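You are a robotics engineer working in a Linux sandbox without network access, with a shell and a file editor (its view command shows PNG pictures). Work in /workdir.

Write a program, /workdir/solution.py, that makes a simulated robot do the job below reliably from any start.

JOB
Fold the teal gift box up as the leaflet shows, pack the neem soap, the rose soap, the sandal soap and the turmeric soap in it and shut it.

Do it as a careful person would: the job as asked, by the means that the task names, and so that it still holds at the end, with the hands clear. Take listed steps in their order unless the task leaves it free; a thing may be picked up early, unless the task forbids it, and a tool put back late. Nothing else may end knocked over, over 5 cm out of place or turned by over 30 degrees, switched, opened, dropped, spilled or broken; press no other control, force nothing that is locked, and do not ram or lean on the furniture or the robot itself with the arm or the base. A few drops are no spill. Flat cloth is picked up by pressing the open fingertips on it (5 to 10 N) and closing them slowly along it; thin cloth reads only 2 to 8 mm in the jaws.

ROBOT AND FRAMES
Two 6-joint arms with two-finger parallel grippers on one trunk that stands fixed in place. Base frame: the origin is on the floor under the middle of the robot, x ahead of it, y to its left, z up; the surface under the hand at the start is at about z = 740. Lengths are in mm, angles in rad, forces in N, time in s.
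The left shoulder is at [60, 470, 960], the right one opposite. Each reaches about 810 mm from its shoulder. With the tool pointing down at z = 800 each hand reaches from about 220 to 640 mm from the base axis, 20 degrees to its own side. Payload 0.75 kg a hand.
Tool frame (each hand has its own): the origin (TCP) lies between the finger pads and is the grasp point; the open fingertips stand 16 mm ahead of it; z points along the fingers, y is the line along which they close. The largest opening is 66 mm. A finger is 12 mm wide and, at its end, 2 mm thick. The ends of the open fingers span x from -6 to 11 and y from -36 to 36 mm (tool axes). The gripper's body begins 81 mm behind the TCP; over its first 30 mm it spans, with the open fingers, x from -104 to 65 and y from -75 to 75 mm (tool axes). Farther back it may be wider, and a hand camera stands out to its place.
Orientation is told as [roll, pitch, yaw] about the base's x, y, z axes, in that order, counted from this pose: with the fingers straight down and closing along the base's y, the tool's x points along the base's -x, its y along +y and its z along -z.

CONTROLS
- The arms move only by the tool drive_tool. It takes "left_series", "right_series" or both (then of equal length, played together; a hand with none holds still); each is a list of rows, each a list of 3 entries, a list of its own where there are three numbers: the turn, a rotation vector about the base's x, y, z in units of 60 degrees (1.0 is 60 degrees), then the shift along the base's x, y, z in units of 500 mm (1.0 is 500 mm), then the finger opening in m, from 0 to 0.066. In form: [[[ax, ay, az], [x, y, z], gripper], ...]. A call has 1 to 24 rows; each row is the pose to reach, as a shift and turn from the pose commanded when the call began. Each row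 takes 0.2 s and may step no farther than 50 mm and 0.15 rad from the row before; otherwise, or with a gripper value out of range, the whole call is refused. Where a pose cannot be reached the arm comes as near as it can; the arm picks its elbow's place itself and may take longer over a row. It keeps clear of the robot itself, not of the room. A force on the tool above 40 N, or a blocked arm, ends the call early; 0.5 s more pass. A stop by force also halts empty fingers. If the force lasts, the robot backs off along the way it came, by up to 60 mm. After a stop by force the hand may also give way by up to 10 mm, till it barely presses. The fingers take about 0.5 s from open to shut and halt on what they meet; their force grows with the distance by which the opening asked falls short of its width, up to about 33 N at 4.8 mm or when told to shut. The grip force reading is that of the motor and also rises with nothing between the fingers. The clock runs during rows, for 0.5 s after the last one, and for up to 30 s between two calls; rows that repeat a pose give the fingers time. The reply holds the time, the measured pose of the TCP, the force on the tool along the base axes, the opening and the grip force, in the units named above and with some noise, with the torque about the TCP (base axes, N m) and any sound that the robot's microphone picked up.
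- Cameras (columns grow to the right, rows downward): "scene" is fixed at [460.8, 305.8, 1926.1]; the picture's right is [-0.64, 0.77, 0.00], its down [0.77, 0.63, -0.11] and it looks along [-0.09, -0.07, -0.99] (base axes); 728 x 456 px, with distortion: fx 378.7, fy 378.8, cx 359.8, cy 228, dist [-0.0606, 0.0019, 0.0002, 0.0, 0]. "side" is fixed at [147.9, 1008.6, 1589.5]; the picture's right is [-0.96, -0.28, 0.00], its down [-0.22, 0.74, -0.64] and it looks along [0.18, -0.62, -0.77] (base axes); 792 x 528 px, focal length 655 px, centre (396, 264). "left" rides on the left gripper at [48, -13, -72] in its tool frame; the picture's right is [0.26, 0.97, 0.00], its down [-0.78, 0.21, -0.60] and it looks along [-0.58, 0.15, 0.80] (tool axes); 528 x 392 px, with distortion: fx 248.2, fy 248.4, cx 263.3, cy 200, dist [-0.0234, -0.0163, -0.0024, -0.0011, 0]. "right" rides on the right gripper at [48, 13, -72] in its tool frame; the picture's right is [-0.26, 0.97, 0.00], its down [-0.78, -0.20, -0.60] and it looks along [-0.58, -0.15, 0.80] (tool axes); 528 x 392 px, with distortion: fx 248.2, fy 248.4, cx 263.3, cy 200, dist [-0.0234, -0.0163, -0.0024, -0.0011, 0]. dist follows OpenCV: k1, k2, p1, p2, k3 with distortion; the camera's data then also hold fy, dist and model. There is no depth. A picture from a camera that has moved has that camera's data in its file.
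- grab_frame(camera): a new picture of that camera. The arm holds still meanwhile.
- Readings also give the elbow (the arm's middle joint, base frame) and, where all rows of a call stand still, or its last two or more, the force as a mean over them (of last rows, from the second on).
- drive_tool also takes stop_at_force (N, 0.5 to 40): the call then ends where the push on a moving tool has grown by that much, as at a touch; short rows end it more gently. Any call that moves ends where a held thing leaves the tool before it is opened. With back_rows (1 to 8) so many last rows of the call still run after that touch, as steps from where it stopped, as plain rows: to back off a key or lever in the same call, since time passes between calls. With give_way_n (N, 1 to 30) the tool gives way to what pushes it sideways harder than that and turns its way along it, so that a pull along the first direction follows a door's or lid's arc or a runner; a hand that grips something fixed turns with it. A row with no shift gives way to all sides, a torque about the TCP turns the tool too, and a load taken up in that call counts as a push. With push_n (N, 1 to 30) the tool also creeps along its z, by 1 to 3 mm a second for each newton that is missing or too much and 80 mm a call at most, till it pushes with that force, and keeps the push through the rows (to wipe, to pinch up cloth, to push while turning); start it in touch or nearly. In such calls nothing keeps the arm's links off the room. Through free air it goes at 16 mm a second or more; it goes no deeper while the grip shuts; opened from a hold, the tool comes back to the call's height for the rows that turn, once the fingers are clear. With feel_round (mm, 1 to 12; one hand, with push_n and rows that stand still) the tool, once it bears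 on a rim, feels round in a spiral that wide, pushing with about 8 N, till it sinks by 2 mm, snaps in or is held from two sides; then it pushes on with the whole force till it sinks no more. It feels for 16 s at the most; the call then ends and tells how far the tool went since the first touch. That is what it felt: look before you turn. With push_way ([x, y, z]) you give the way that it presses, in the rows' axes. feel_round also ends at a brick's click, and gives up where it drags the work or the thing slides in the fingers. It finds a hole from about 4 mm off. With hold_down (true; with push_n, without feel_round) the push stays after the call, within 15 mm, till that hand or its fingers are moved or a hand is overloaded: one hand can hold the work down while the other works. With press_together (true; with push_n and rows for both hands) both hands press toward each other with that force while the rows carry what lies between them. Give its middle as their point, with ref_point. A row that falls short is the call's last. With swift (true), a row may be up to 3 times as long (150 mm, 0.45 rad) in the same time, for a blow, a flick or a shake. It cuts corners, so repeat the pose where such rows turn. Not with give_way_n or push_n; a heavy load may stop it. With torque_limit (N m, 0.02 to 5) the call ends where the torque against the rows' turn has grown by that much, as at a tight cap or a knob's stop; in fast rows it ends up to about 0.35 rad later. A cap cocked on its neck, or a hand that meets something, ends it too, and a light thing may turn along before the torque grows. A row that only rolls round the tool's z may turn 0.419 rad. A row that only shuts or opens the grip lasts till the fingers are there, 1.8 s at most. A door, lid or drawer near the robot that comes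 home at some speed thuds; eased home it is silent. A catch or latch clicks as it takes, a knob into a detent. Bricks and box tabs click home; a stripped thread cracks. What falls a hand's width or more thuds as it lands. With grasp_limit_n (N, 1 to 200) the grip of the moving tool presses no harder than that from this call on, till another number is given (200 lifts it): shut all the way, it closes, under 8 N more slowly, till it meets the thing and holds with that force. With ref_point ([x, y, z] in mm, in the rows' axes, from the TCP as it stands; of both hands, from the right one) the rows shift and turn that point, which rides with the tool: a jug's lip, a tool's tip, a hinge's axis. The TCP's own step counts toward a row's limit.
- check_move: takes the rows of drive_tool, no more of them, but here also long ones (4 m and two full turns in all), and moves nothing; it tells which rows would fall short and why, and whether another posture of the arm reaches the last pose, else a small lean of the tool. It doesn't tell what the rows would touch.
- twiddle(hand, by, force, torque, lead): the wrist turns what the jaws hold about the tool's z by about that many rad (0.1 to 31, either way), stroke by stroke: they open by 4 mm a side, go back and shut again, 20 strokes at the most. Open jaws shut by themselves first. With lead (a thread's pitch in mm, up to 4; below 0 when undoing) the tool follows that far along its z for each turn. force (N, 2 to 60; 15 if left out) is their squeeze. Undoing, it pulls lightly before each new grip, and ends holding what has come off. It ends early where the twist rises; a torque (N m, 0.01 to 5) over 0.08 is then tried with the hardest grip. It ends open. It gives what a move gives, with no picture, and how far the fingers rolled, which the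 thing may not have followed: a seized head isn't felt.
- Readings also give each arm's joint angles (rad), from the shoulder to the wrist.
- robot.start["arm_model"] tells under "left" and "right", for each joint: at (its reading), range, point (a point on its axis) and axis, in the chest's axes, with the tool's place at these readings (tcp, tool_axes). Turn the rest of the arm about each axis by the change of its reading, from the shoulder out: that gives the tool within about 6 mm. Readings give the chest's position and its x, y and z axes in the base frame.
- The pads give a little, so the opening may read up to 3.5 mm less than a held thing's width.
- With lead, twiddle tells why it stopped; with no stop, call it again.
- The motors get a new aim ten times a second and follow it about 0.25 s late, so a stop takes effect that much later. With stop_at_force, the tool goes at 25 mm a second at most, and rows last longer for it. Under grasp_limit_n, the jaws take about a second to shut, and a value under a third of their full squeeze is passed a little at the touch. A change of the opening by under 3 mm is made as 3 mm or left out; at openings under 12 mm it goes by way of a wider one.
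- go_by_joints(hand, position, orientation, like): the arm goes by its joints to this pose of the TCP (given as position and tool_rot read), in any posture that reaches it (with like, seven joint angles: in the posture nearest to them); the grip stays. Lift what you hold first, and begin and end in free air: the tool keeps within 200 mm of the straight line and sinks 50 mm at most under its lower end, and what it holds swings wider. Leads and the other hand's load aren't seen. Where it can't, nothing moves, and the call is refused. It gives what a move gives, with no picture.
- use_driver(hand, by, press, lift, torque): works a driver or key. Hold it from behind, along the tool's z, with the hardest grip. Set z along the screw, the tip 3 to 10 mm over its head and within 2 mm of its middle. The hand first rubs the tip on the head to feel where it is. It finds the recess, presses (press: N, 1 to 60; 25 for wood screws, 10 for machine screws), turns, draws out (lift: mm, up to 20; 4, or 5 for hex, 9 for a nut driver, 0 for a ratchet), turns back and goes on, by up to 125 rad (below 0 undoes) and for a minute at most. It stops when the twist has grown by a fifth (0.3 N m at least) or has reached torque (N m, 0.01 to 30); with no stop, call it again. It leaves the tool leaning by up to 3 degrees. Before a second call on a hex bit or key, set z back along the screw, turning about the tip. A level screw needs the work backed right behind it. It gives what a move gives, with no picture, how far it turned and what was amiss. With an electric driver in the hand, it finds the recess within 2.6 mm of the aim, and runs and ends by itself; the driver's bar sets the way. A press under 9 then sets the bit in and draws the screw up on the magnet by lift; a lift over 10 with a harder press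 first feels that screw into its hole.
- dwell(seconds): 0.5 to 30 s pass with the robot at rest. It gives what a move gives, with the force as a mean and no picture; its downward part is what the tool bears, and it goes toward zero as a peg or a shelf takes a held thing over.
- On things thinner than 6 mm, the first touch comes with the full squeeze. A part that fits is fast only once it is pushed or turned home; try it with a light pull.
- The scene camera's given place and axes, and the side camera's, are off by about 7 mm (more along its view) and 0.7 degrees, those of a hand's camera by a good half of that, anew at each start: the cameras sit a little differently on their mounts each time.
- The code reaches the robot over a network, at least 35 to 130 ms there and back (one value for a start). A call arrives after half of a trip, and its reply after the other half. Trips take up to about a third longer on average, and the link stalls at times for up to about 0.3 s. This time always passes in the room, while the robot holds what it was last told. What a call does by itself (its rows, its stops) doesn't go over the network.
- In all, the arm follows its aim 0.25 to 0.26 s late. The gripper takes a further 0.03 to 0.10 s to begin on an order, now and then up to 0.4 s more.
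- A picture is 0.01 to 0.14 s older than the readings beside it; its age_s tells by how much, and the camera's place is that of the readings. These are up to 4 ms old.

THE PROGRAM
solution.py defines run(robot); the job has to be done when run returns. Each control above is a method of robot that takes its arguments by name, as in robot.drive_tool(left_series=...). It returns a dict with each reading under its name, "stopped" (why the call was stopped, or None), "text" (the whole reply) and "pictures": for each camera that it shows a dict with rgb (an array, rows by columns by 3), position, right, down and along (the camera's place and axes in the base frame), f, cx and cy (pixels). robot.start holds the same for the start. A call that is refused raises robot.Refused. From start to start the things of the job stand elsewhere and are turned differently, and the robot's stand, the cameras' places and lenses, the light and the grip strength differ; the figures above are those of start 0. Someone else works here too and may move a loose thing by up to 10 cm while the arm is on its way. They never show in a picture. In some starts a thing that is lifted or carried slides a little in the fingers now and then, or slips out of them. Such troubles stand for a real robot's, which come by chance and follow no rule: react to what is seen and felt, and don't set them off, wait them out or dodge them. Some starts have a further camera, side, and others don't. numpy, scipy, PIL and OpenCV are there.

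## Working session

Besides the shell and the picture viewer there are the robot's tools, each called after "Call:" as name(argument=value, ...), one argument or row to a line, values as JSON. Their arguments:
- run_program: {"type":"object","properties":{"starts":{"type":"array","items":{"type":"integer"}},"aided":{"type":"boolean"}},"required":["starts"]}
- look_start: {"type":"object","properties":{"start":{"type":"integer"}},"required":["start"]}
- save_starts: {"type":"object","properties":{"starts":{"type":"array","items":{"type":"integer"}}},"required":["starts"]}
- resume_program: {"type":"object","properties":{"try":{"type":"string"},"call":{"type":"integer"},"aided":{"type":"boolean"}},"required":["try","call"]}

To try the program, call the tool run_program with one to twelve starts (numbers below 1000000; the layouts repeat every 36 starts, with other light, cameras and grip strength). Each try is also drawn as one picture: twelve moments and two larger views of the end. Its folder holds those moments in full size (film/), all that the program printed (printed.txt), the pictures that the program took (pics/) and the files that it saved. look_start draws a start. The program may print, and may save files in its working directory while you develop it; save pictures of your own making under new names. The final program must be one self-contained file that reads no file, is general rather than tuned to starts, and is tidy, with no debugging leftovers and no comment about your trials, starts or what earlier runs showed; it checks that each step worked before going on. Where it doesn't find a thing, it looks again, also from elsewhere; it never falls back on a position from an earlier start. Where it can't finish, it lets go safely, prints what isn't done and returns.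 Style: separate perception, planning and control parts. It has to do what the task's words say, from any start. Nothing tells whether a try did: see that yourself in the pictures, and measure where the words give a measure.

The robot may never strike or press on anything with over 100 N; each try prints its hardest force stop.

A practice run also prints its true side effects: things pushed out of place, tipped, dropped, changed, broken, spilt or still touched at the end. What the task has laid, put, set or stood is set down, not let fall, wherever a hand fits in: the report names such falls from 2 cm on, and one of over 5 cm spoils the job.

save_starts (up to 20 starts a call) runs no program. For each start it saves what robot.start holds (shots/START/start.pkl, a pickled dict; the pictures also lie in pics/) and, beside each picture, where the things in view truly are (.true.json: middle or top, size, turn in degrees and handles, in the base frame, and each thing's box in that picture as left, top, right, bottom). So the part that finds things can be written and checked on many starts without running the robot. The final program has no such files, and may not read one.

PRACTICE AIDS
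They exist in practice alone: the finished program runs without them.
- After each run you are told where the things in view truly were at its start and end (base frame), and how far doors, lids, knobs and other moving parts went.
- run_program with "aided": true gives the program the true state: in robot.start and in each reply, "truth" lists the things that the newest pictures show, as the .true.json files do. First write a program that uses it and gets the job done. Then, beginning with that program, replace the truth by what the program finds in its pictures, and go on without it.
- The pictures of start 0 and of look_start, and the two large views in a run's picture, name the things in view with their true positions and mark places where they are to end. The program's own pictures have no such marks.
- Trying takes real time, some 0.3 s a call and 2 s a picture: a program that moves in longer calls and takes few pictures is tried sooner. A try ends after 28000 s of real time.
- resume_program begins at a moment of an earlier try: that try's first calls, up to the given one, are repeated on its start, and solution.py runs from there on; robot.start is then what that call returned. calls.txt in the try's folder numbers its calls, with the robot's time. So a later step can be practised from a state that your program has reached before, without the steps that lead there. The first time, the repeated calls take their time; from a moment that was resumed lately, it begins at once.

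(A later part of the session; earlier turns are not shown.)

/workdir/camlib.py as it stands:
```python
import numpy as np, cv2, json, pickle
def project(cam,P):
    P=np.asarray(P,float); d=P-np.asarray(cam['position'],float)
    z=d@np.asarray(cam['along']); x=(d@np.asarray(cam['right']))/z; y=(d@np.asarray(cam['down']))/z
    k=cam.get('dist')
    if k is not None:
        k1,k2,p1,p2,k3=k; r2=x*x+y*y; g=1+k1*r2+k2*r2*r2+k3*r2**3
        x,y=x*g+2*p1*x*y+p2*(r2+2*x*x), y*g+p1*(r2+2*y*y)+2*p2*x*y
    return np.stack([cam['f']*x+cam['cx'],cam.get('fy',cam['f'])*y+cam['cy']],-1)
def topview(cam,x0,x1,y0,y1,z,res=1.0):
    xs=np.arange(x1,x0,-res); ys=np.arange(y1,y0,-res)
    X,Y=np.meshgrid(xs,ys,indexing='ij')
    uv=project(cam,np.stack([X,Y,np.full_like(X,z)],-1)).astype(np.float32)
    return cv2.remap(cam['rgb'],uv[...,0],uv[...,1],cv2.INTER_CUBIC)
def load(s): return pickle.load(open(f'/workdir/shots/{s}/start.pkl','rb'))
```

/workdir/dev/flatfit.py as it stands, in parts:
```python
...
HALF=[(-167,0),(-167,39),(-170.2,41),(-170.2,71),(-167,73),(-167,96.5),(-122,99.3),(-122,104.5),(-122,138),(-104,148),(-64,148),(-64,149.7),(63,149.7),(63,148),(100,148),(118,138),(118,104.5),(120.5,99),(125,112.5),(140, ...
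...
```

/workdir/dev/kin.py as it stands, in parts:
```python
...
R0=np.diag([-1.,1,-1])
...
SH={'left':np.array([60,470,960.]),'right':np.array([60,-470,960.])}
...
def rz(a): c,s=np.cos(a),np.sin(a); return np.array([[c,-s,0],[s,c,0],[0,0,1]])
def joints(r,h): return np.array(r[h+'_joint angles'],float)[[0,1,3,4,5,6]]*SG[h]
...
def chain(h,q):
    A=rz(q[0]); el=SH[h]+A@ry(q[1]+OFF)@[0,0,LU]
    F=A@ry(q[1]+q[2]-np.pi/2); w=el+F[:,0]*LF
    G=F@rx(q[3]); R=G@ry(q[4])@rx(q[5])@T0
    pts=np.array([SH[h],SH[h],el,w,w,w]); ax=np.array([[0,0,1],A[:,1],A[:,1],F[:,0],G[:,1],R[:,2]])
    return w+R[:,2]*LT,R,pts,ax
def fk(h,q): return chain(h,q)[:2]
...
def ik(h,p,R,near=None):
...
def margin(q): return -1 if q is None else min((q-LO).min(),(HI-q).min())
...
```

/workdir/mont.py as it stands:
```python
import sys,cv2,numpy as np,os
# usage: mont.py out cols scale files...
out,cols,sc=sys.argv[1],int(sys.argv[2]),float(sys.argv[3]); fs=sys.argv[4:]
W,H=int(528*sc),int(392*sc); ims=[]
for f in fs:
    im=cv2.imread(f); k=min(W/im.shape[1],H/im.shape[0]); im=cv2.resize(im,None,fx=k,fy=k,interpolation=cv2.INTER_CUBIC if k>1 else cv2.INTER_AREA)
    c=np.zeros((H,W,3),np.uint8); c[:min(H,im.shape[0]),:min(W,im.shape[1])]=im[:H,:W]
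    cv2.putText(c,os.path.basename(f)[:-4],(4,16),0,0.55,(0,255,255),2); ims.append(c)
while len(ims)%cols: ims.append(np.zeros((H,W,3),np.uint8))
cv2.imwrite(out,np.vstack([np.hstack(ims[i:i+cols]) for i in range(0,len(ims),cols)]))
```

```bash
cd /workdir/dev
cat > x0.py <<'E'
import pickle
np.set_printoptions(linewidth=220,suppress=True,precision=1)
DEAD=np.array([3,17,9,2,4.5,3.5])/1000; SAG=np.array([0,3.2,1.1,8,3,0])/1000
CAL={'left':np.array([-0.2,4.6,-10.7,-13.8,-2.5,-27])/1000,'right':np.array([7.3,4.8,-4.3,-32.9,12.7,14])/1000}
def grav(h,q):
    p,R,pts,ax=chain(h,q); g=np.array([0,0,-9.81])
    ms=[(0.8,(pts[1]+pts[2])/2,2),(0.75,(pts[2]+pts[3])/2,3),(1.0,pts[3]+R[:,2]*85,6)]
    return np.array([sum(ax[j]@np.cross((c-pts[j])/1000,m*g) for m,c,k in ms if j<k) for j in range(6)])
def rv(R): return Rot.from_matrix(R).as_rotvec()
def slerp(A,B,t): return Rot.from_rotvec(rv(B@A.T)*t).as_matrix()@A
def unit(v): v=np.asarray(v,float); return v/np.linalg.norm(v)
def frame(z,y):
    z=unit(z); y=np.asarray(y,float); y=unit(y-z*(y@z)); return np.array([np.cross(y,z),y,z]).T
class Rig:
    def __init__(s,robot):
        s.robot=robot; s.r=robot.start; s.fr={h:np.zeros(6) for h in SH}; s.qc={}; s.qd={}; s.g={h:s.r[h+'_width']/1 for h in SH}
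        for h in SH: s.g[h]=min(66,s.g[h]); s.sync(h)
        s.n=0
    def q(s,h):
        j=joints(s.r,h); k=ik(h,*pose(s.r,h),j); return j if k is None or abs(j[4])<0.3 else k
    def true(s,h): return fk(h,s.q(h)+CAL[h])
    def sync(s,h):
        q=s.q(h); s.qd[h]=q; s.qc[h]=q-SAG*grav(h,q)+DEAD*s.fr[h]
    def aim(s,h): return fk(h,s.qd[h]+CAL[h])
    def rows(s,h,way,step,turn):
        p0,Ra=s.aim(h); g0=s.g[h]; c0=fk(h,s.qc[h]); out=[]; q=s.qd[h]; fr=s.fr[h].copy()
        for p,R,g in way:
            g=g0 if g is None else g
            n=int(max(np.linalg.norm(p-p0)/step,np.linalg.norm(rv(R@Ra.T))/turn))+1
            for k in range(1,n+1):
                t=k/n; qn=ik(h,p0+(p-p0)*t,slerp(Ra,R,t),q+CAL[h])
                assert margin(qn)>0.02,(h,p,qn)
                qn=qn-CAL[h]; fr=np.clip(fr+(qn-q)/0.0015,-1,1); q=qn
                out.append((q,fr.copy(),g0+(g-g0)*t))
            p0,Ra,g0=p,R,g
        return out
    def follow(s,h,way,step=30,turn=0.11,free=True,**kw):
        if free: s.sync(h)
        out=s.rows(h,way,step,turn)
        for i in range(0,len(out),24):
            c0=fk(h,s.qc[h]); ser=[]
            for q,fr,g in out[i:i+24]:
                qc=q-SAG*grav(h,q)+DEAD*fr; p,R=fk(h,qc)
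                ser.append([(rv(R@c0[1].T)/(np.pi/3)).tolist(),((p-c0[0])/500).tolist(),float(g)/1000])
            s.r=s.robot.drive_tool(**{h+'_series':ser},**kw); s.n+=1
            s.qc[h],s.qd[h],s.fr[h],s.g[h]=qc,q,fr,g
            if s.r['stopped'] or 'reach' in s.r['text']: print('STOP',s.r['stopped'],[l for l in s.r['text'].split('\n') if 'reach' in l])
            snd=[k for k in s.r if 'sound' in k or 'heard' in k]
            if snd: print('SOUND',[(k,s.r[k]) for k in snd])
    def go(s,h,p,R,g=None,fix=2,**kw):
        p=np.array(p,float); s.follow(h,[(p,R,g)],**kw)
        for i in range(fix):
            if np.linalg.norm(s.true(h)[0]-p)<0.7: break
            s.follow(h,[(p,R,g)])
    def pic(s,*cams):
        for c in cams: r=s.robot.grab_frame(camera=c); s.n+=1
        s.r['truth']=r.get('truth'); return r['pictures'][c]
    def th(s): return {t['name'].replace('teal gift box ','').replace('teal gift ',''):t for t in s.r['truth']}
    def box(s):
        b=s.th()['box']; c=np.array(b['centre'],float); c[2]=740; return c,rz(np.radians(b['yaw']+90))
    def say(s,tag,h=None):
        th=s.th(); b=th.get('box',{})
        o='' if h is None else f"err {s.true(h)[0]-s.aim(h)[0]} F {np.array(s.r[h+'_force'])} w {s.r[h+'_width']}"
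        print(s.n,tag,o,'| box',b.get('centre'),b.get('yaw'),b.get('tilt'),{''.join(w[0] for w in n.split()):int(t['now']) for n,t in th.items() if t.get('now')})
def tip(P,R,y=0,x=0): return np.asarray(P,float)-R@[x,y,16.]
E
cat > e3.py <<'E'
def run(robot):
    G=Rig(robot); c,B=G.box(); W=lambda u,v,z: c+B@[u,v,z]
    Rh=frame(B@[0,0.35,-1],B@[0,1,0])
    G.go('left',[330,330,950],R0,66,fix=0)
    G.go('right',tip(W(0,-50,60),Rh),Rh,0,fix=0); G.go('right',tip(W(0,-50,10),Rh),Rh,0); G.pic('scene'); G.say('above','right')
    for z in [6,4,2,0,-2,-4]:
        G.follow('right',[(tip(W(0,-50,z),Rh),Rh,0)],free=False); G.say(f'press {z}','right')
    a=np.radians(40); R=frame(B@[0,-np.sin(a),-np.cos(a)],B@[0,1,0])
    T=lambda v,z: (tip(W(0,v,z),R,y=33),R,66)
    G.go('left',*T(158,50),fix=0); G.go('left',*T(158,8)); G.pic('left','side','scene'); G.say('above','left')
    for z in [4,2,0,-1]:
        G.follow('left',[T(158,z)],free=False); G.say(f'down {z}','left')
    for v in [154,151,149,147,145]:
        G.follow('left',[T(v,0)],free=False); G.say(f'in {v}','left')
    G.pic('left','scene')
    for d in [5,10,15,20,30,45,60,75,90]:
        t=np.radians(d); G.follow('left',[T(101.5+43*np.cos(t),1+43*np.sin(t))],free=False,step=4); G.say(f'arc {d}','left')
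        if d in(20,60,90): G.pic('left','scene')
    G.follow('left',[T(150,60)],free=False); G.pic('left','scene'); G.say('released','left')
E
cat kin.py x0.py e3.py > ../solution.py
```

```text
(no output)
```

Call:
run_program(
  starts=[9],
  aided=true,
)

```text
start 9: the program ran to its end; ended at 36 s after 48 calls; force stops 0; side effects: gift box is still touched; picture: runs/005_start9/film.png
truly, at the start (base frame, mm): teal gift box middle [342.0, 49.0, 741.0], turned -95.0 degrees; neem soap middle [480.0, -239.0, 754.0], turned -100.0 degrees; teal gift box inside top [344.0, 49.0, 743.0], turned -95.0 degrees; rose soap middle [399.0, -220.0, 754.0], turned -105.0 degrees; sandal soap middle [457.0, -340.0, 754.0], turned -107.0 degrees; turmeric soap middle [375.0, -321.0, 754.0], turned -101.0 degrees; teal gift box back wall middle [433.0, 41.0, 741.0], turned to 0.0 degrees (shut 90.0, open 0.0); guest soap tray middle [428.0, -280.0, 747.0], turned 167.0 degrees; teal gift box right side middle [331.0, -76.0, 741.0], turned to 0.0 degrees (shut 90.0, open 0.0); teal gift box front wall middle [252.0, 56.0, 741.0], turned to -0.0 degrees (shut 90.0, open 0.0); teal gift box right back ear middle [421.0, -84.0, 741.0], turned to 0.0 degrees (shut 90.0, open 0.0); teal gift box wall top middle [224.0, 59.0, 741.0], turned to -0.0 degrees (shut 90.0, open 0.0); teal gift box right front ear middle [239.0, -68.0, 741.0], turned to -0.0 degrees (shut 90.0, open 0.0); teal gift box left side middle [353.0, 174.0, 741.0], turned to -0.0 degrees (shut 90.0, open 0.0); teal gift box inner wall middle [198.0, 61.0, 741.0], turned to 0.0 degrees (shut 90.0, open 0.0); teal gift box lid middle [518.0, 34.0, 741.0], turned to 0.0 degrees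 (shut 90.0, open 0.0)
truly, at the end (base frame, mm): teal gift box middle [345.0, 53.0, 741.0], turned -95.0 degrees; neem soap middle [480.0, -239.0, 754.0], turned -100.0 degrees; teal gift box inside top [346.0, 52.0, 743.0], turned -95.0 degrees; rose soap middle [399.0, -220.0, 754.0], turned -105.0 degrees; sandal soap middle [457.0, -340.0, 754.0], turned -107.0 degrees; turmeric soap middle [375.0, -321.0, 754.0], turned -101.0 degrees; teal gift box right side middle [333.0, -73.0, 742.0], turned to 0.0 degrees (shut 90.0, open 0.0); teal gift box left side middle [355.0, 171.0, 758.0], turned to 42.7 degrees (shut 90.0, open 0.0); teal gift box front wall middle [254.0, 61.0, 742.0], turned to 0.0 degrees (shut 90.0, open 0.0); teal gift box back wall middle [435.0, 44.0, 741.0], turned to 0.0 degrees (shut 90.0, open 0.0); teal gift box left front ear middle [263.0, 180.0, 758.0], turned to 0.0 degrees (shut 90.0, open 0.0); teal gift box right back ear middle [423.0, -80.0, 742.0], turned to 0.0 degrees (shut 90.0, open 0.0); teal gift box right front ear middle [241.0, -64.0, 742.0], turned to 0.0 degrees (shut 90.0, open 0.0); teal gift box left back ear middle [445.0, 163.0, 758.0], turned to 0.0 degrees (shut 90.0, open 0.0); teal gift box wall top middle [227.0, 63.0, 742.0], turned to -0.0 degrees (shut 90.0, open 0.0); teal gift box inner wall middle [200.0, 66.0, 742.0], turned to -0.0 degrees (shut 90.0, open 0.0)
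truly, parts that move: teal gift box back wall turns from 90 (shut) to 0 (open) degrees: 0 at the start, 0 to 0 on the way, 0 at the end; teal gift box right side turns from 90 (shut) to 0 (open) degrees: 0 at the start, 0 to 0 on the way, 0 at the end; teal gift box front wall turns from 90 (shut) to 0 (open) degrees: -0 at the start, -0 to -0 on the way, 0 at the end; teal gift box right back ear turns from 90 (shut) to 0 (open) degrees: 0 at the start, 0 to 0 on the way, 0 at the end; teal gift box wall top turns from 90 (shut) to 0 (open) degrees: -0 at the start, -0 to -0 on the way, -0 at the end; teal gift box right front ear turns from 90 (shut) to 0 (open) degrees: -0 at the start, -0 to -0 on the way, 0 at the end; teal gift box left side turns from 90 (shut) to 0 (open) degrees: -0 at the start, -0 to 88.7 on the way, 42.7 at the end; teal gift box inner wall turns from 90 (shut) to 0 (open) degrees: 0 at the start, 0 to 0 on the way, -0 at the end
w 0.0 | box [342.0, 49.0, 741.0] -95.0 0 {}
8 press 4 err [-1.3  0.5 -0.8] F [ -7.  -11.8   5.9] w 0.0 | box [342.0, 49.0, 742.0] -95.0 0 {}
9 press 2 err [-0.8  1.8  1. ] F [ -5.3 -10.5   7.8] w 0.0 | box [342.0, 49.0, 741.0] -95.0 0 {}
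10 press 0 err [0.2 2.8 3. ] F [ -6.  -10.    9.3] w 0.0 | box [343.0, 50.0, 741.0] -95.0 0 {}
11 press -2 err [0.5 3.3 4.9] F [-4.9 -8.7 10. ] w 0.0 | box [343.0, 51.0, 741.0] -95.0 0 {}
12 press -4 err [0.3 3.8 6.7] F [ -7.1 -11.3  11.8] w 0.0 | box [344.0, 51.0, 741.0] -95.0 0 {}
19 above err [-1.2  1.7 -0.8] F [-2.8 -0.4 -7.7] w 66.1 | box [344.0, 52.0, 741.0] -95.0 0 {}
20 down 4 err [ 1.6  0.8 -1.6] F [-7.9  4.9  5.8] w 66.1 | box [344.0, 52.0, 741.0] -95.0 0 {}
21 down 2 err [ 2.1  0.7 -0.7] F [-11.7   6.3  11.9] w 65.7 | box [344.0, 52.0, 741.0] -95.0 0 {}
22 down 0 err [2.3 0.7 1.2] F [-12.1   8.6  15.1] w 65.7 | box [344.0, 52.0, 741.0] -95.0 0 {}
23 down -1 err [2.5 0.8 2.2] F [-17.3   9.6  17.6] w 65.4 | box [344.0, 52.0, 741.0] -95.0 0 {}
24 in 154 err [3.5 1.6 1.7] F [-6.7  4.5  4.7] w 66.1 | box [344.0, 53.0, 741.0] -95.0 0 {}
25 in 151 err [4.5 2.3 1.2] F [-11.   10.2  10.8] w 65.7 | box [344.0, 53.0, 741.0] -95.0 0 {}
26 in 149 err [5.4 3.4 1.2] F [-10.4  12.5  13.7] w 65.7 | box [344.0, 53.0, 741.0] -95.0 0 {}
27 in 147 err [7.  4.4 1.3] F [-7.7 11.5 12. ] w 66.1 | box [344.0, 53.0, 741.0] -95.0 0 {}
28 in 145 err [8.  6.1 1.3] F [-7.3 14.4 12.1] w 66.1 | box [344.0, 53.0, 741.0] -95.0 0 {}
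31 arc 5 err [ 6.9  6.3 -1.8] F [  5.6   5.4 -10.9] w 66.1 | box [344.0, 53.0, 741.0] -95.0 0 {'ls': 0}
32 arc 10 err [ 7.1  6.4 -2.9] F [  9.9   2.4 -11.9] w 66.1 | box [344.0, 53.0, 741.0] -95.0 0 {'ls': 3}
33 arc 15 err [ 7.2  6.7 -2.5] F [ 10.1   2.9 -12.5] w 66.1 | box [344.0, 53.0, 741.0] -95.0 0 {'ls': 8}
34 arc 20 err [ 6.9  7.3 -3.5] F [  0.1   8.1 -11.6] w 66.1 | box [344.0, 53.0, 741.0] -95.0 0 {'ls': 11}
37 arc 30 err [ 7.   8.6 -4.5] F [ -1.1   9.9 -10.9] w 66.1 | box [344.0, 53.0, 741.0] -95.0 0 {'ls': 18}
38 arc 45 err [ 6.9  9.3 -2. ] F [-2.1 12.4 -6.5] w 66.1 | box [344.0, 53.0, 741.0] -95.0 0 {'ls': 34}
39 arc 60 err [7.  7.3 2.5] F [-1.8 11.2 -1.6] w 66.1 | box [344.0, 52.0, 741.0] -95.0 0 {'ls': 52}
42 arc 75 err [6.6 3.7 5.4] F [-2.6  7.4 -2.1] w 66.1 | box [344.0, 52.0, 741.0] -95.0 0 {'ls': 72}
43 arc 90 err [6.7 1.6 6.1] F [-9.3 10.1 10.6] w 65.7 | box [344.0, 52.0, 741.0] -95.0 0 {'ls': 88}
48 released err [ 0.7  0.7 -0.3] F [ 9.7 -7.6 -7.5] w 66.1 | box [345.0, 53.0, 741.0] -95.0 0 {'ls': 42}
```

```bash
cd /workdir; d=runs/005_start9/pics; ls $d/*.png | tr '\n' ' ' | sed 's#runs/005_start9/pics/##g'; python3 mont.py pics/m.png 3 1.0 $d/017_left.png $d/018_side.png $d/029_left.png $d/035_left.png $d/040_left.png $d/044_left.png
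```

```text
000_left.png 000_right.png 000_scene.png 000_side.png 007_scene.png 019_left.png 020_side.png 021_scene.png 032_left.png 033_scene.png 038_left.png 039_scene.png 043_left.png 044_scene.png 047_left.png 048_scene.png 050_left.png 051_scene.png [ WARN:0@0.010] global loadsave.cpp:275 findDecoder imread_('runs/005_start9/pics/017_left.png'): can't open/read file: check file path/integrity
Traceback (most recent call last):
  File "/workdir/mont.py", line 6, in <module>
    im=cv2.imread(f); k=min(W/im.shape[1],H/im.shape[0]); im=cv2.resize(im,None,fx=k,fy=k,interpolation=cv2.INTER_CUBIC if k>1 else cv2.INTER_AREA)
                              ^^^^^^^^
AttributeError: 'NoneType' object has no attribute 'shape'
```

View /workdir/pics/m.png

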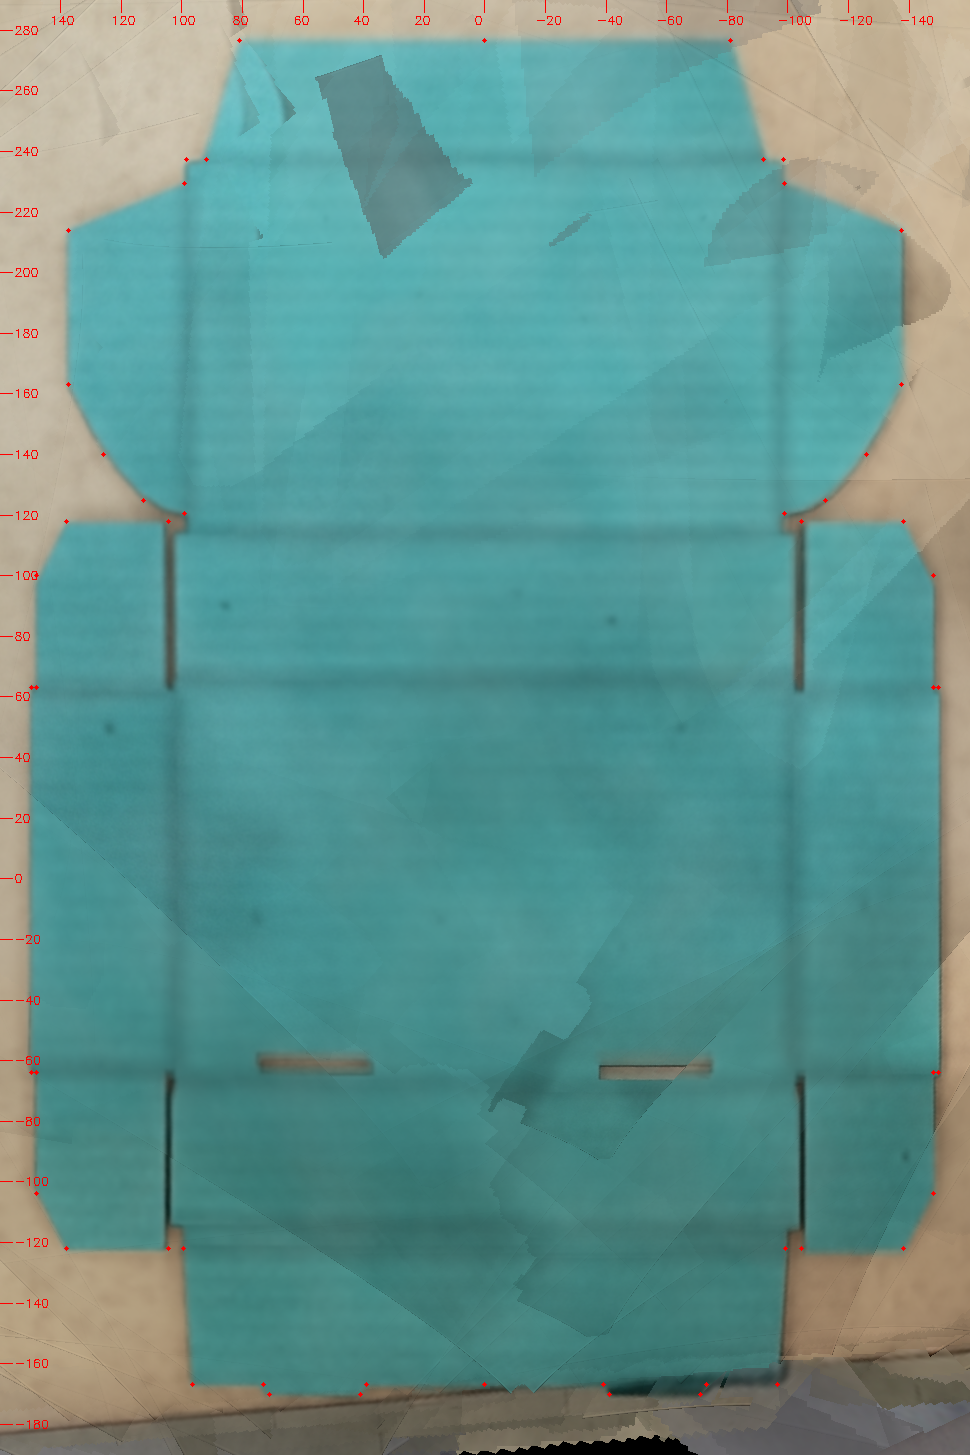

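```bash
cd /workdir; d=runs/005_start9/pics; python3 mont.py pics/m.png 3 1.0 $d/019_left.png $d/020_side.png $d/032_left.png $d/038_left.png $d/043_left.png $d/047_left.png
```

```text
(no output)
```

View /workdir/pics/m.png

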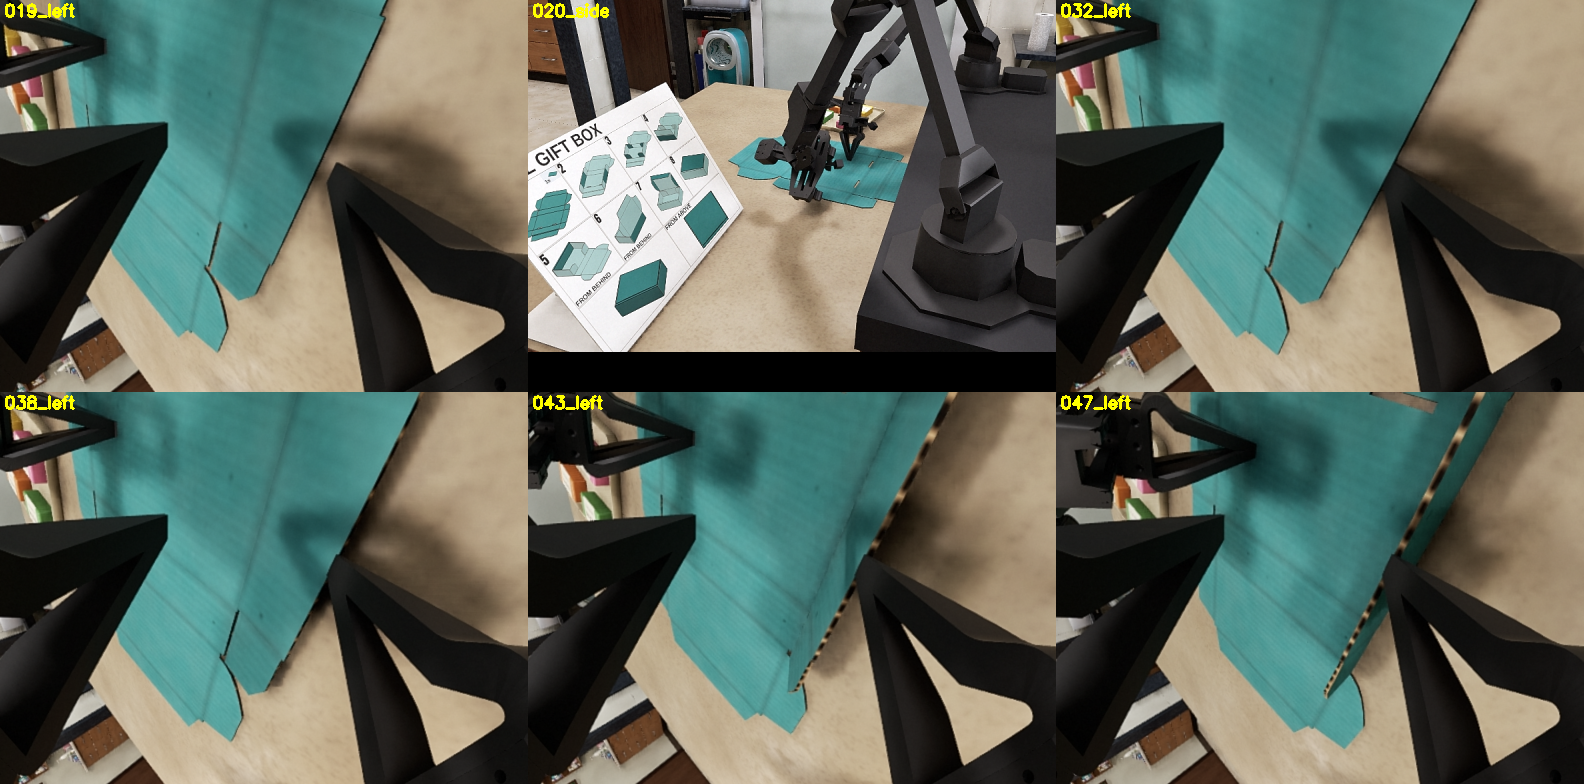

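```bash
cd /workdir/dev; cat > e4.py <<'E'
def run(robot):
    G=Rig(robot); c,B=G.box(); W=lambda u,v,z: c+B@[u,v,z]
    Rh=frame(B@[0,0.35,-1],B@[0,1,0])
    G.go('left',[330,330,950],R0,66,fix=0)
    G.go('right',tip(W(0,-70,60),Rh),Rh,0,fix=0); G.go('right',tip(W(0,-70,10),Rh),Rh,0)
    G.follow('right',[(tip(W(0,-70,-2),Rh),Rh,0)],free=False)
    a=np.radians(40); R=frame(B@[0,-np.sin(a),-np.cos(a)],B@[0,1,0])
    T=lambda v,z: (tip(W(0,v,z),R,y=33),R,66)
    G.go('left',*T(160,50),fix=0); G.go('left',*T(158,6)); G.pic('scene')
    G.follow('left',[T(156,2),T(146,1.5)],free=False,step=4)
    G.follow('left',[T(101.5+44*np.cos(t),2+44*np.sin(t)) for t in np.radians([10,20,30,45,60,70])],free=False,step=8); G.pic('left'); G.say('arc')
    G.follow('left',[T(160,60)],free=False); G.say('released')
    a=np.radians(30); R=frame(B@[0,-np.sin(a),-np.cos(a)],B@[0,1,0])
    T=lambda v,z: (tip(W(0,v,z),R),R,0)
    A=lambda t,r=38: T(101.5+r*np.cos(np.radians(t))+2.5*np.sin(np.radians(t)),1.4+r*np.sin(np.radians(t))-2.5*np.cos(np.radians(t)))
    G.go('left',*T(165,8))
    for top,hold in [(90,0),(90,0),(90,10),(105,0),(120,0),(135,0),(150,0),(165,0),(178,0)]:
        G.follow('left',[T(150,10)]+[A(t,34) for t in list(range(20,top,15))+[top]],step=12); G.say(f'fold {top}','left')
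        if hold: G.r=robot.dwell(seconds=hold); G.say('held')
        G.follow('left',[A(t,34) for t in range(top-15,25,-15)]+[T(165,12)],step=12); G.say('   released')
        G.r=robot.dwell(seconds=3); G.say('   3 s later')
    G.r=robot.dwell(seconds=30); G.say('   30 s later')
    G.r=robot.dwell(seconds=30); G.say('   60 s later'); G.pic('left')
E
cat kin.py x0.py e4.py > ../solution.py
```

```text
(no output)
```

Call:
run_program(
  starts=[9],
  aided=true,
)

```text
start 9: the program ran to its end; ended at 173 s after 49 calls; force stops 0; side effects: gift box is still touched; picture: runs/006_start9/film.png
truly, at the start (base frame, mm): teal gift box middle [342.0, 49.0, 741.0], turned -95.0 degrees; neem soap middle [480.0, -239.0, 754.0], turned -100.0 degrees; teal gift box inside top [344.0, 49.0, 743.0], turned -95.0 degrees; rose soap middle [399.0, -220.0, 754.0], turned -105.0 degrees; sandal soap middle [457.0, -340.0, 754.0], turned -107.0 degrees; turmeric soap middle [375.0, -321.0, 754.0], turned -101.0 degrees; teal gift box back wall middle [433.0, 41.0, 741.0], turned to 0.0 degrees (shut 90.0, open 0.0); guest soap tray middle [428.0, -280.0, 747.0], turned 167.0 degrees; teal gift box right side middle [331.0, -76.0, 741.0], turned to 0.0 degrees (shut 90.0, open 0.0); teal gift box front wall middle [252.0, 56.0, 741.0], turned to -0.0 degrees (shut 90.0, open 0.0); teal gift box right back ear middle [421.0, -84.0, 741.0], turned to 0.0 degrees (shut 90.0, open 0.0); teal gift box wall top middle [224.0, 59.0, 741.0], turned to -0.0 degrees (shut 90.0, open 0.0); teal gift box right front ear middle [239.0, -68.0, 741.0], turned to -0.0 degrees (shut 90.0, open 0.0); teal gift box left side middle [353.0, 174.0, 741.0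], turned to -0.0 degrees (shut 90.0, open 0.0); teal gift box inner wall middle [198.0, 61.0, 741.0], turned to 0.0 degrees (shut 90.0, open 0.0); teal gift box lid middle [518.0, 34.0, 741.0], turned to 0.0 degrees (shut 90.0, open 0.0)
truly, at the end (base frame, mm): teal gift box middle [342.0, 48.0, 741.0], turned -95.0 degrees; neem soap middle [480.0, -239.0, 754.0], turned -100.0 degrees; teal gift box inside top [344.0, 48.0, 743.0], turned -95.0 degrees; rose soap middle [399.0, -220.0, 754.0], turned -105.0 degrees; sandal soap middle [457.0, -340.0, 754.0], turned -107.0 degrees; turmeric soap middle [375.0, -321.0, 754.0], turned -101.0 degrees; teal gift box right side middle [332.0, -78.0, 741.0], turned to 0.0 degrees (shut 90.0, open 0.0); teal gift box left side middle [353.0, 173.0, 741.0], turned to -0.0 degrees (shut 90.0, open 0.0); teal gift box right back ear middle [422.0, -85.0, 741.0], turned to 0.0 degrees (shut 90.0, open 0.0); teal gift box left front ear middle [261.0, 180.0, 742.0], turned to 0.0 degrees (shut 90.0, open 0.0); teal gift box right front ear middle [240.0, -70.0, 741.0], turned to -0.0 degrees (shut 90.0, open 0.0); teal gift box left back ear middle [443.0, 165.0, 741.0], turned to 0.0 degrees (shut 90.0, open 0.0); teal gift box back wall middle [433.0, 40.0, 741.0], turned to 0.0 degrees (shut 90.0, open 0.0); teal gift box front wall middle [252.0, 55.0, 741.0], turned to -0.0 degrees (shut 90.0, open 0.0); teal gift box wall top middle [225.0, 58.0, 741.0], turned to -0.0 degrees (shut 90.0, open 0.0); teal gift box inner wall middle [198.0, 60.0, 741.0], turned to 0.0 degrees (shut 90.0, open 0.0)
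truly, parts that move: teal gift box back wall turns from 90 (shut) to 0 (open) degrees: 0 at the start, 0 to 0 on the way, 0 at the end; teal gift box right side turns from 90 (shut) to 0 (open) degrees: 0 at the start, 0 to 0 on the way, 0 at the end; teal gift box front wall turns from 90 (shut) to 0 (open) degrees: -0 at the start, -0 to -0 on the way, -0 at the end; teal gift box right back ear turns from 90 (shut) to 0 (open) degrees: 0 at the start, 0 to 0 on the way, 0 at the end; teal gift box wall top turns from 90 (shut) to 0 (open) degrees: -0 at the start, -0 to -0 on the way, -0 at the end; teal gift box right front ear turns from 90 (shut) to 0 (open) degrees: -0 at the start, -0 to -0 on the way, -0 at the end; teal gift box left side turns from 90 (shut) to 0 (open) degrees: -0 at the start, -0 to -0 on the way, -0 at the end; teal gift box inner wall turns from 90 (shut) to 0 (open) degrees: 0 at the start, 0 to 0 on the way, 0 at the end
14 arc  | box [342.0, 47.0, 742.0] -95.0 0 {}
15 released  | box [342.0, 47.0, 742.0] -95.0 0 {}
19 fold 90 err [1.4 0.1 1.5] F [-7.3  6.6  4.4] w 0.0 | box [342.0, 47.0, 742.0] -95.0 0 {}
20    released  | box [342.0, 47.0, 742.0] -95.0 0 {}
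20    3 s later  | box [342.0, 47.0, 742.0] -95.0 0 {}
21 fold 90 err [ 0.9 -0.8 -0.8] F [-8.3  7.4  4. ] w 0.0 | box [342.0, 47.0, 742.0] -95.0 0 {}
22    released  | box [342.0, 47.0, 742.0] -95.0 0 {}
22    3 s later  | box [342.0, 47.0, 742.0] -95.0 0 {}
23 fold 90 err [2.3 1.7 2.8] F [-8.7  6.2  5. ] w 0.0 | box [342.0, 47.0, 742.0] -95.0 0 {}
23 held  | box [342.0, 47.0, 741.0] -95.0 0 {}
24    released  | box [342.0, 47.0, 741.0] -95.0 0 {}
24    3 s later  | box [342.0, 47.0, 741.0] -95.0 0 {}
25 fold 105 err [-0.3  0.8 -2.3] F [-7.6  8.2  5.8] w 0.0 | box [342.0, 47.0, 741.0] -95.0 0 {}
26    released  | box [342.0, 47.0, 741.0] -95.0 0 {}
26    3 s later  | box [342.0, 47.0, 741.0] -95.0 0 {}
27 fold 120 err [1.5 1.1 0.2] F [-9.   8.2  5.5] w 0.0 | box [342.0, 47.0, 741.0] -95.0 0 {}
28    released  | box [342.0, 47.0, 741.0] -95.0 0 {}
28    3 s later  | box [342.0, 47.0, 741.0] -95.0 0 {}
29 fold 135 err [ 3.5 -0.3  3.1] F [-8.3  8.4  4.7] w 0.0 | box [342.0, 47.0, 741.0] -95.0 0 {}
30    released  | box [342.0, 47.0, 741.0] -95.0 0 {}
30    3 s later  | box [342.0, 47.0, 741.0] -95.0 0 {}
31 fold 150 err [ 0.7 -0.1 -1.8] F [-8.1  7.4  5.9] w 0.0 | box [342.0, 48.0, 741.0] -95.0 0 {}
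32    released  | box [342.0, 48.0, 741.0] -95.0 0 {}
32    3 s later  | box [342.0, 48.0, 741.0] -95.0 0 {}
33 fold 165 err [ 3.4 -0.2  0.6] F [-7.3  7.4  5.9] w 0.0 | box [342.0, 48.0, 741.0] -95.0 0 {}
34    released  | box [342.0, 48.0, 741.0] -95.0 0 {}
34    3 s later  | box [342.0, 48.0, 741.0] -95.0 0 {}
35 fold 178 err [ 3.6 -0.4  0.3] F [-7.9  8.   6.4] w 0.0 | box [342.0, 48.0, 741.0] -95.0 0 {}
36    released  | box [342.0, 48.0, 741.0] -95.0 0 {}
36    3 s later  | box [342.0, 48.0, 741.0] -95.0 0 {}
36    30 s later  | box [342.0, 48.0, 741.0] -95.0 0 {}
36    60 s later  | box [342.0, 48.0, 741.0] -95.0 0 {}
```

```bash
cd /workdir/dev; python3 - <<'E'
s=open('e4.py').read()
a=s.index("    G.go('left',*T(160,50)"); b=s.index("    a=np.radians(30)")
s=s[:a]+"""    G.go('left',*T(160,50),fix=0); G.pic('scene')
    for k in range(3):
        G.go('left',*T(155,6)); G.follow('left',[T(155,-1)],free=False,step=4); G.say('down','left')
        G.follow('left',[T(143,0)],free=False,step=4); G.say('in','left')
        G.follow('left',[T(101.5+42*np.cos(t),1+42*np.sin(t)) for t in np.radians([10,20,30,45,60,70])],free=False,step=8); G.pic('left'); G.say('arc')
        G.follow('left',[T(160,60)],free=False); G.say('released')
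        if G.th()['left side']['now']>10: break
"""+s[b:]
s=s.replace("        G.r=robot.dwell(seconds=3); G.say('   3 s later')\n","").replace("    G.r=robot.dwell(seconds=30); G.say('   30 s later')\n","")
open('e4.py','w').write(s)
E
cat kin.py x0.py e4.py > ../solution.py
```

```text
(no output)
```

Call:
run_program(
  starts=[9],
  aided=true,
)

```text
start 9: the program ran to its end; ended at 128 s after 56 calls; force stops 0; side effects: gift box is still touched; picture: runs/007_start9/film.png
truly, at the start (base frame, mm): teal gift box middle [342.0, 49.0, 741.0], turned -95.0 degrees; neem soap middle [480.0, -239.0, 754.0], turned -100.0 degrees; teal gift box inside top [344.0, 49.0, 743.0], turned -95.0 degrees; rose soap middle [399.0, -220.0, 754.0], turned -105.0 degrees; sandal soap middle [457.0, -340.0, 754.0], turned -107.0 degrees; turmeric soap middle [375.0, -321.0, 754.0], turned -101.0 degrees; teal gift box back wall middle [433.0, 41.0, 741.0], turned to 0.0 degrees (shut 90.0, open 0.0); guest soap tray middle [428.0, -280.0, 747.0], turned 167.0 degrees; teal gift box right side middle [331.0, -76.0, 741.0], turned to 0.0 degrees (shut 90.0, open 0.0); teal gift box front wall middle [252.0, 56.0, 741.0], turned to -0.0 degrees (shut 90.0, open 0.0); teal gift box right back ear middle [421.0, -84.0, 741.0], turned to 0.0 degrees (shut 90.0, open 0.0); teal gift box wall top middle [224.0, 59.0, 741.0], turned to -0.0 degrees (shut 90.0, open 0.0); teal gift box right front ear middle [239.0, -68.0, 741.0], turned to -0.0 degrees (shut 90.0, open 0.0); teal gift box left side middle [353.0, 174.0, 741.0], turned to -0.0 degrees (shut 90.0, open 0.0); teal gift box inner wall middle [198.0, 61.0, 741.0], turned to 0.0 degrees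 (shut 90.0, open 0.0); teal gift box lid middle [518.0, 34.0, 741.0], turned to 0.0 degrees (shut 90.0, open 0.0)
truly, at the end (base frame, mm): teal gift box middle [342.0, 43.0, 741.0], turned -94.0 degrees; neem soap middle [480.0, -239.0, 754.0], turned -100.0 degrees; teal gift box inside top [343.0, 43.0, 743.0], turned -94.0 degrees; rose soap middle [399.0, -220.0, 754.0], turned -105.0 degrees; sandal soap middle [457.0, -340.0, 754.0], turned -107.0 degrees; turmeric soap middle [375.0, -321.0, 754.0], turned -101.0 degrees; teal gift box left side middle [351.0, 169.0, 741.0], turned to -0.0 degrees (shut 90.0, open 0.0); teal gift box right side middle [333.0, -82.0, 741.0], turned to 0.0 degrees (shut 90.0, open 0.0); teal gift box left front ear middle [258.0, 175.0, 741.0], turned to -0.0 degrees (shut 90.0, open 0.0); teal gift box right back ear middle [423.0, -88.0, 741.0], turned to 0.0 degrees (shut 90.0, open 0.0); teal gift box left back ear middle [441.0, 162.0, 741.0], turned to 0.0 degrees (shut 90.0, open 0.0); teal gift box back wall middle [432.0, 37.0, 741.0], turned to 0.0 degrees (shut 90.0, open 0.0); teal gift box front wall middle [251.0, 50.0, 741.0], turned to -0.0 degrees (shut 90.0, open 0.0); teal gift box right front ear middle [241.0, -75.0, 741.0], turned to -0.0 degrees (shut 90.0, open 0.0); teal gift box wall top middle [224.0, 52.0, 741.0], turned to -0.0 degrees (shut 90.0, open 0.0); teal gift box inner wall middle [197.0, 54.0, 741.0], turned to 0.0 degrees (shut 90.0, open 0.0)
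truly, parts that move: teal gift box back wall turns from 90 (shut) to 0 (open) degrees: 0 at the start, 0 to 0 on the way, 0 at the end; teal gift box right side turns from 90 (shut) to 0 (open) degrees: 0 at the start, 0 to 0 on the way, 0 at the end; teal gift box front wall turns from 90 (shut) to 0 (open) degrees: -0 at the start, -0 to -0 on the way, -0 at the end; teal gift box right back ear turns from 90 (shut) to 0 (open) degrees: 0 at the start, 0 to 0 on the way, 0 at the end; teal gift box wall top turns from 90 (shut) to 0 (open) degrees: -0 at the start, -0 to -0 on the way, -0 at the end; teal gift box right front ear turns from 90 (shut) to 0 (open) degrees: -0 at the start, -0 to -0 on the way, -0 at the end; teal gift box left side turns from 90 (shut) to 0 (open) degrees: -0 at the start, -0 to -0 on the way, -0 at the end; teal gift box inner wall turns from 90 (shut) to 0 (open) degrees: 0 at the start, 0 to 0 on the way, 0 at the end
12 down err [ 1.6 -0.   2.3] F [-9.4  5.1  8.2] w 66.1 | box [342.0, 49.0, 741.0] -95.0 0 {}
13 in err [ 0.9 -1.   2. ] F [-8.4  6.8  7. ] w 66.1 | box [342.0, 43.0, 742.0] -94.0 0 {}
15 arc  | box [342.0, 43.0, 742.0] -94.0 0 {}
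16 released  | box [342.0, 43.0, 742.0] -94.0 0 {}
20 down err [-0.4  0.6  2.3] F [-13.    7.1  11. ] w 65.7 | box [342.0, 43.0, 742.0] -94.0 0 {}
21 in err [1.  0.6 2. ] F [-8.   5.9  5.5] w 66.1 | box [342.0, 43.0, 742.0] -94.0 0 {}
23 arc  | box [342.0, 43.0, 742.0] -94.0 0 {}
24 released  | box [342.0, 43.0, 742.0] -94.0 0 {}
28 down err [-2.  -0.9  2.4] F [-11.5   7.6  10.4] w 65.7 | box [342.0, 43.0, 742.0] -94.0 0 {}
29 in err [ 1.7 -0.6  2.2] F [-8.1  6.3  6. ] w 66.1 | box [342.0, 43.0, 742.0] -94.0 0 {}
31 arc  | box [342.0, 43.0, 742.0] -94.0 0 {}
32 released  | box [342.0, 43.0, 742.0] -94.0 0 {}
36 fold 90 err [-1.1 -0.7 -0.7] F [-7.9  7.3  6. ] w 0.0 | box [342.0, 43.0, 742.0] -94.0 0 {}
37    released  | box [342.0, 43.0, 742.0] -94.0 0 {}
38 fold 90 err [ 1.9 -0.5  0.9] F [-8.   7.6  5.2] w 0.0 | box [342.0, 43.0, 742.0] -94.0 0 {}
39    released  | box [342.0, 43.0, 742.0] -94.0 0 {}
40 fold 90 err [0.6 0.6 1.1] F [-8.9  7.1  4.3] w 0.0 | box [342.0, 43.0, 741.0] -94.0 0 {}
40 held  | box [342.0, 43.0, 741.0] -94.0 0 {}
41    released  | box [342.0, 43.0, 741.0] -94.0 0 {}
42 fold 105 err [ 0.6 -0.  -0.9] F [-8.8  7.3  4.4] w 0.0 | box [342.0, 43.0, 741.0] -94.0 0 {}
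43    released  | box [342.0, 43.0, 741.0] -94.0 0 {}
44 fold 120 err [2.8 0.8 2.6] F [-8.1  8.   4.7] w 0.0 | box [342.0, 43.0, 741.0] -94.0 0 {}
45    released  | box [342.0, 43.0, 741.0] -94.0 0 {}
46 fold 135 err [ 1.2 -0.2 -1.2] F [-8.6  7.7  5.8] w 0.0 | box [342.0, 43.0, 741.0] -94.0 0 {}
47    released  | box [342.0, 43.0, 741.0] -94.0 0 {}
48 fold 150 err [4.4 1.8 0.6] F [-7.8  8.   6.8] w 0.0 | box [342.0, 43.0, 741.0] -94.0 0 {}
49    released  | box [342.0, 43.0, 741.0] -94.0 0 {}
50 fold 165 err [ 1.9 -2.   1.4] F [-6.9  7.7  5.9] w 0.0 | box [342.0, 43.0, 741.0] -94.0 0 {}
51    released  | box [342.0, 43.0, 741.0] -94.0 0 {}
52 fold 178 err [2.5 1.8 1. ] F [-7.6  8.1  6.3] w 0.0 | box [342.0, 43.0, 741.0] -94.0 0 {}
53    released  | box [342.0, 43.0, 741.0] -94.0 0 {}
53    60 s later  | box [342.0, 43.0, 741.0] -94.0 0 {}
```

```bash
cd /workdir/dev; python3 - <<'E'
s=open('e4.py').read()
s=s.replace("G.follow('right',[(tip(W(0,-70,-2),Rh),Rh,0)],free=False)","G.follow('right',[(tip(W(0,-70,-9),Rh),Rh,0)],free=False,step=4); G.say('hold','right')")
s=s.replace("        G.go('left',*T(155,6));","        c,B=G.box(); G.go('left',*T(155,6));")
s=s.replace("    a=np.radians(30)","    else: return\n    a=np.radians(30)")
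s=s.replace("G.say(f'fold {top}','left')","a=G.th()['left side']['now']").replace("G.say('held')","print('held',G.th()['left side']['now'])").replace("G.say('   released')","print(top,a,'->',G.th()['left side']['now'])")
open('e4.py','w').write(s)
E
cat kin.py x0.py e4.py > ../solution.py
```

```text
(no output)
```

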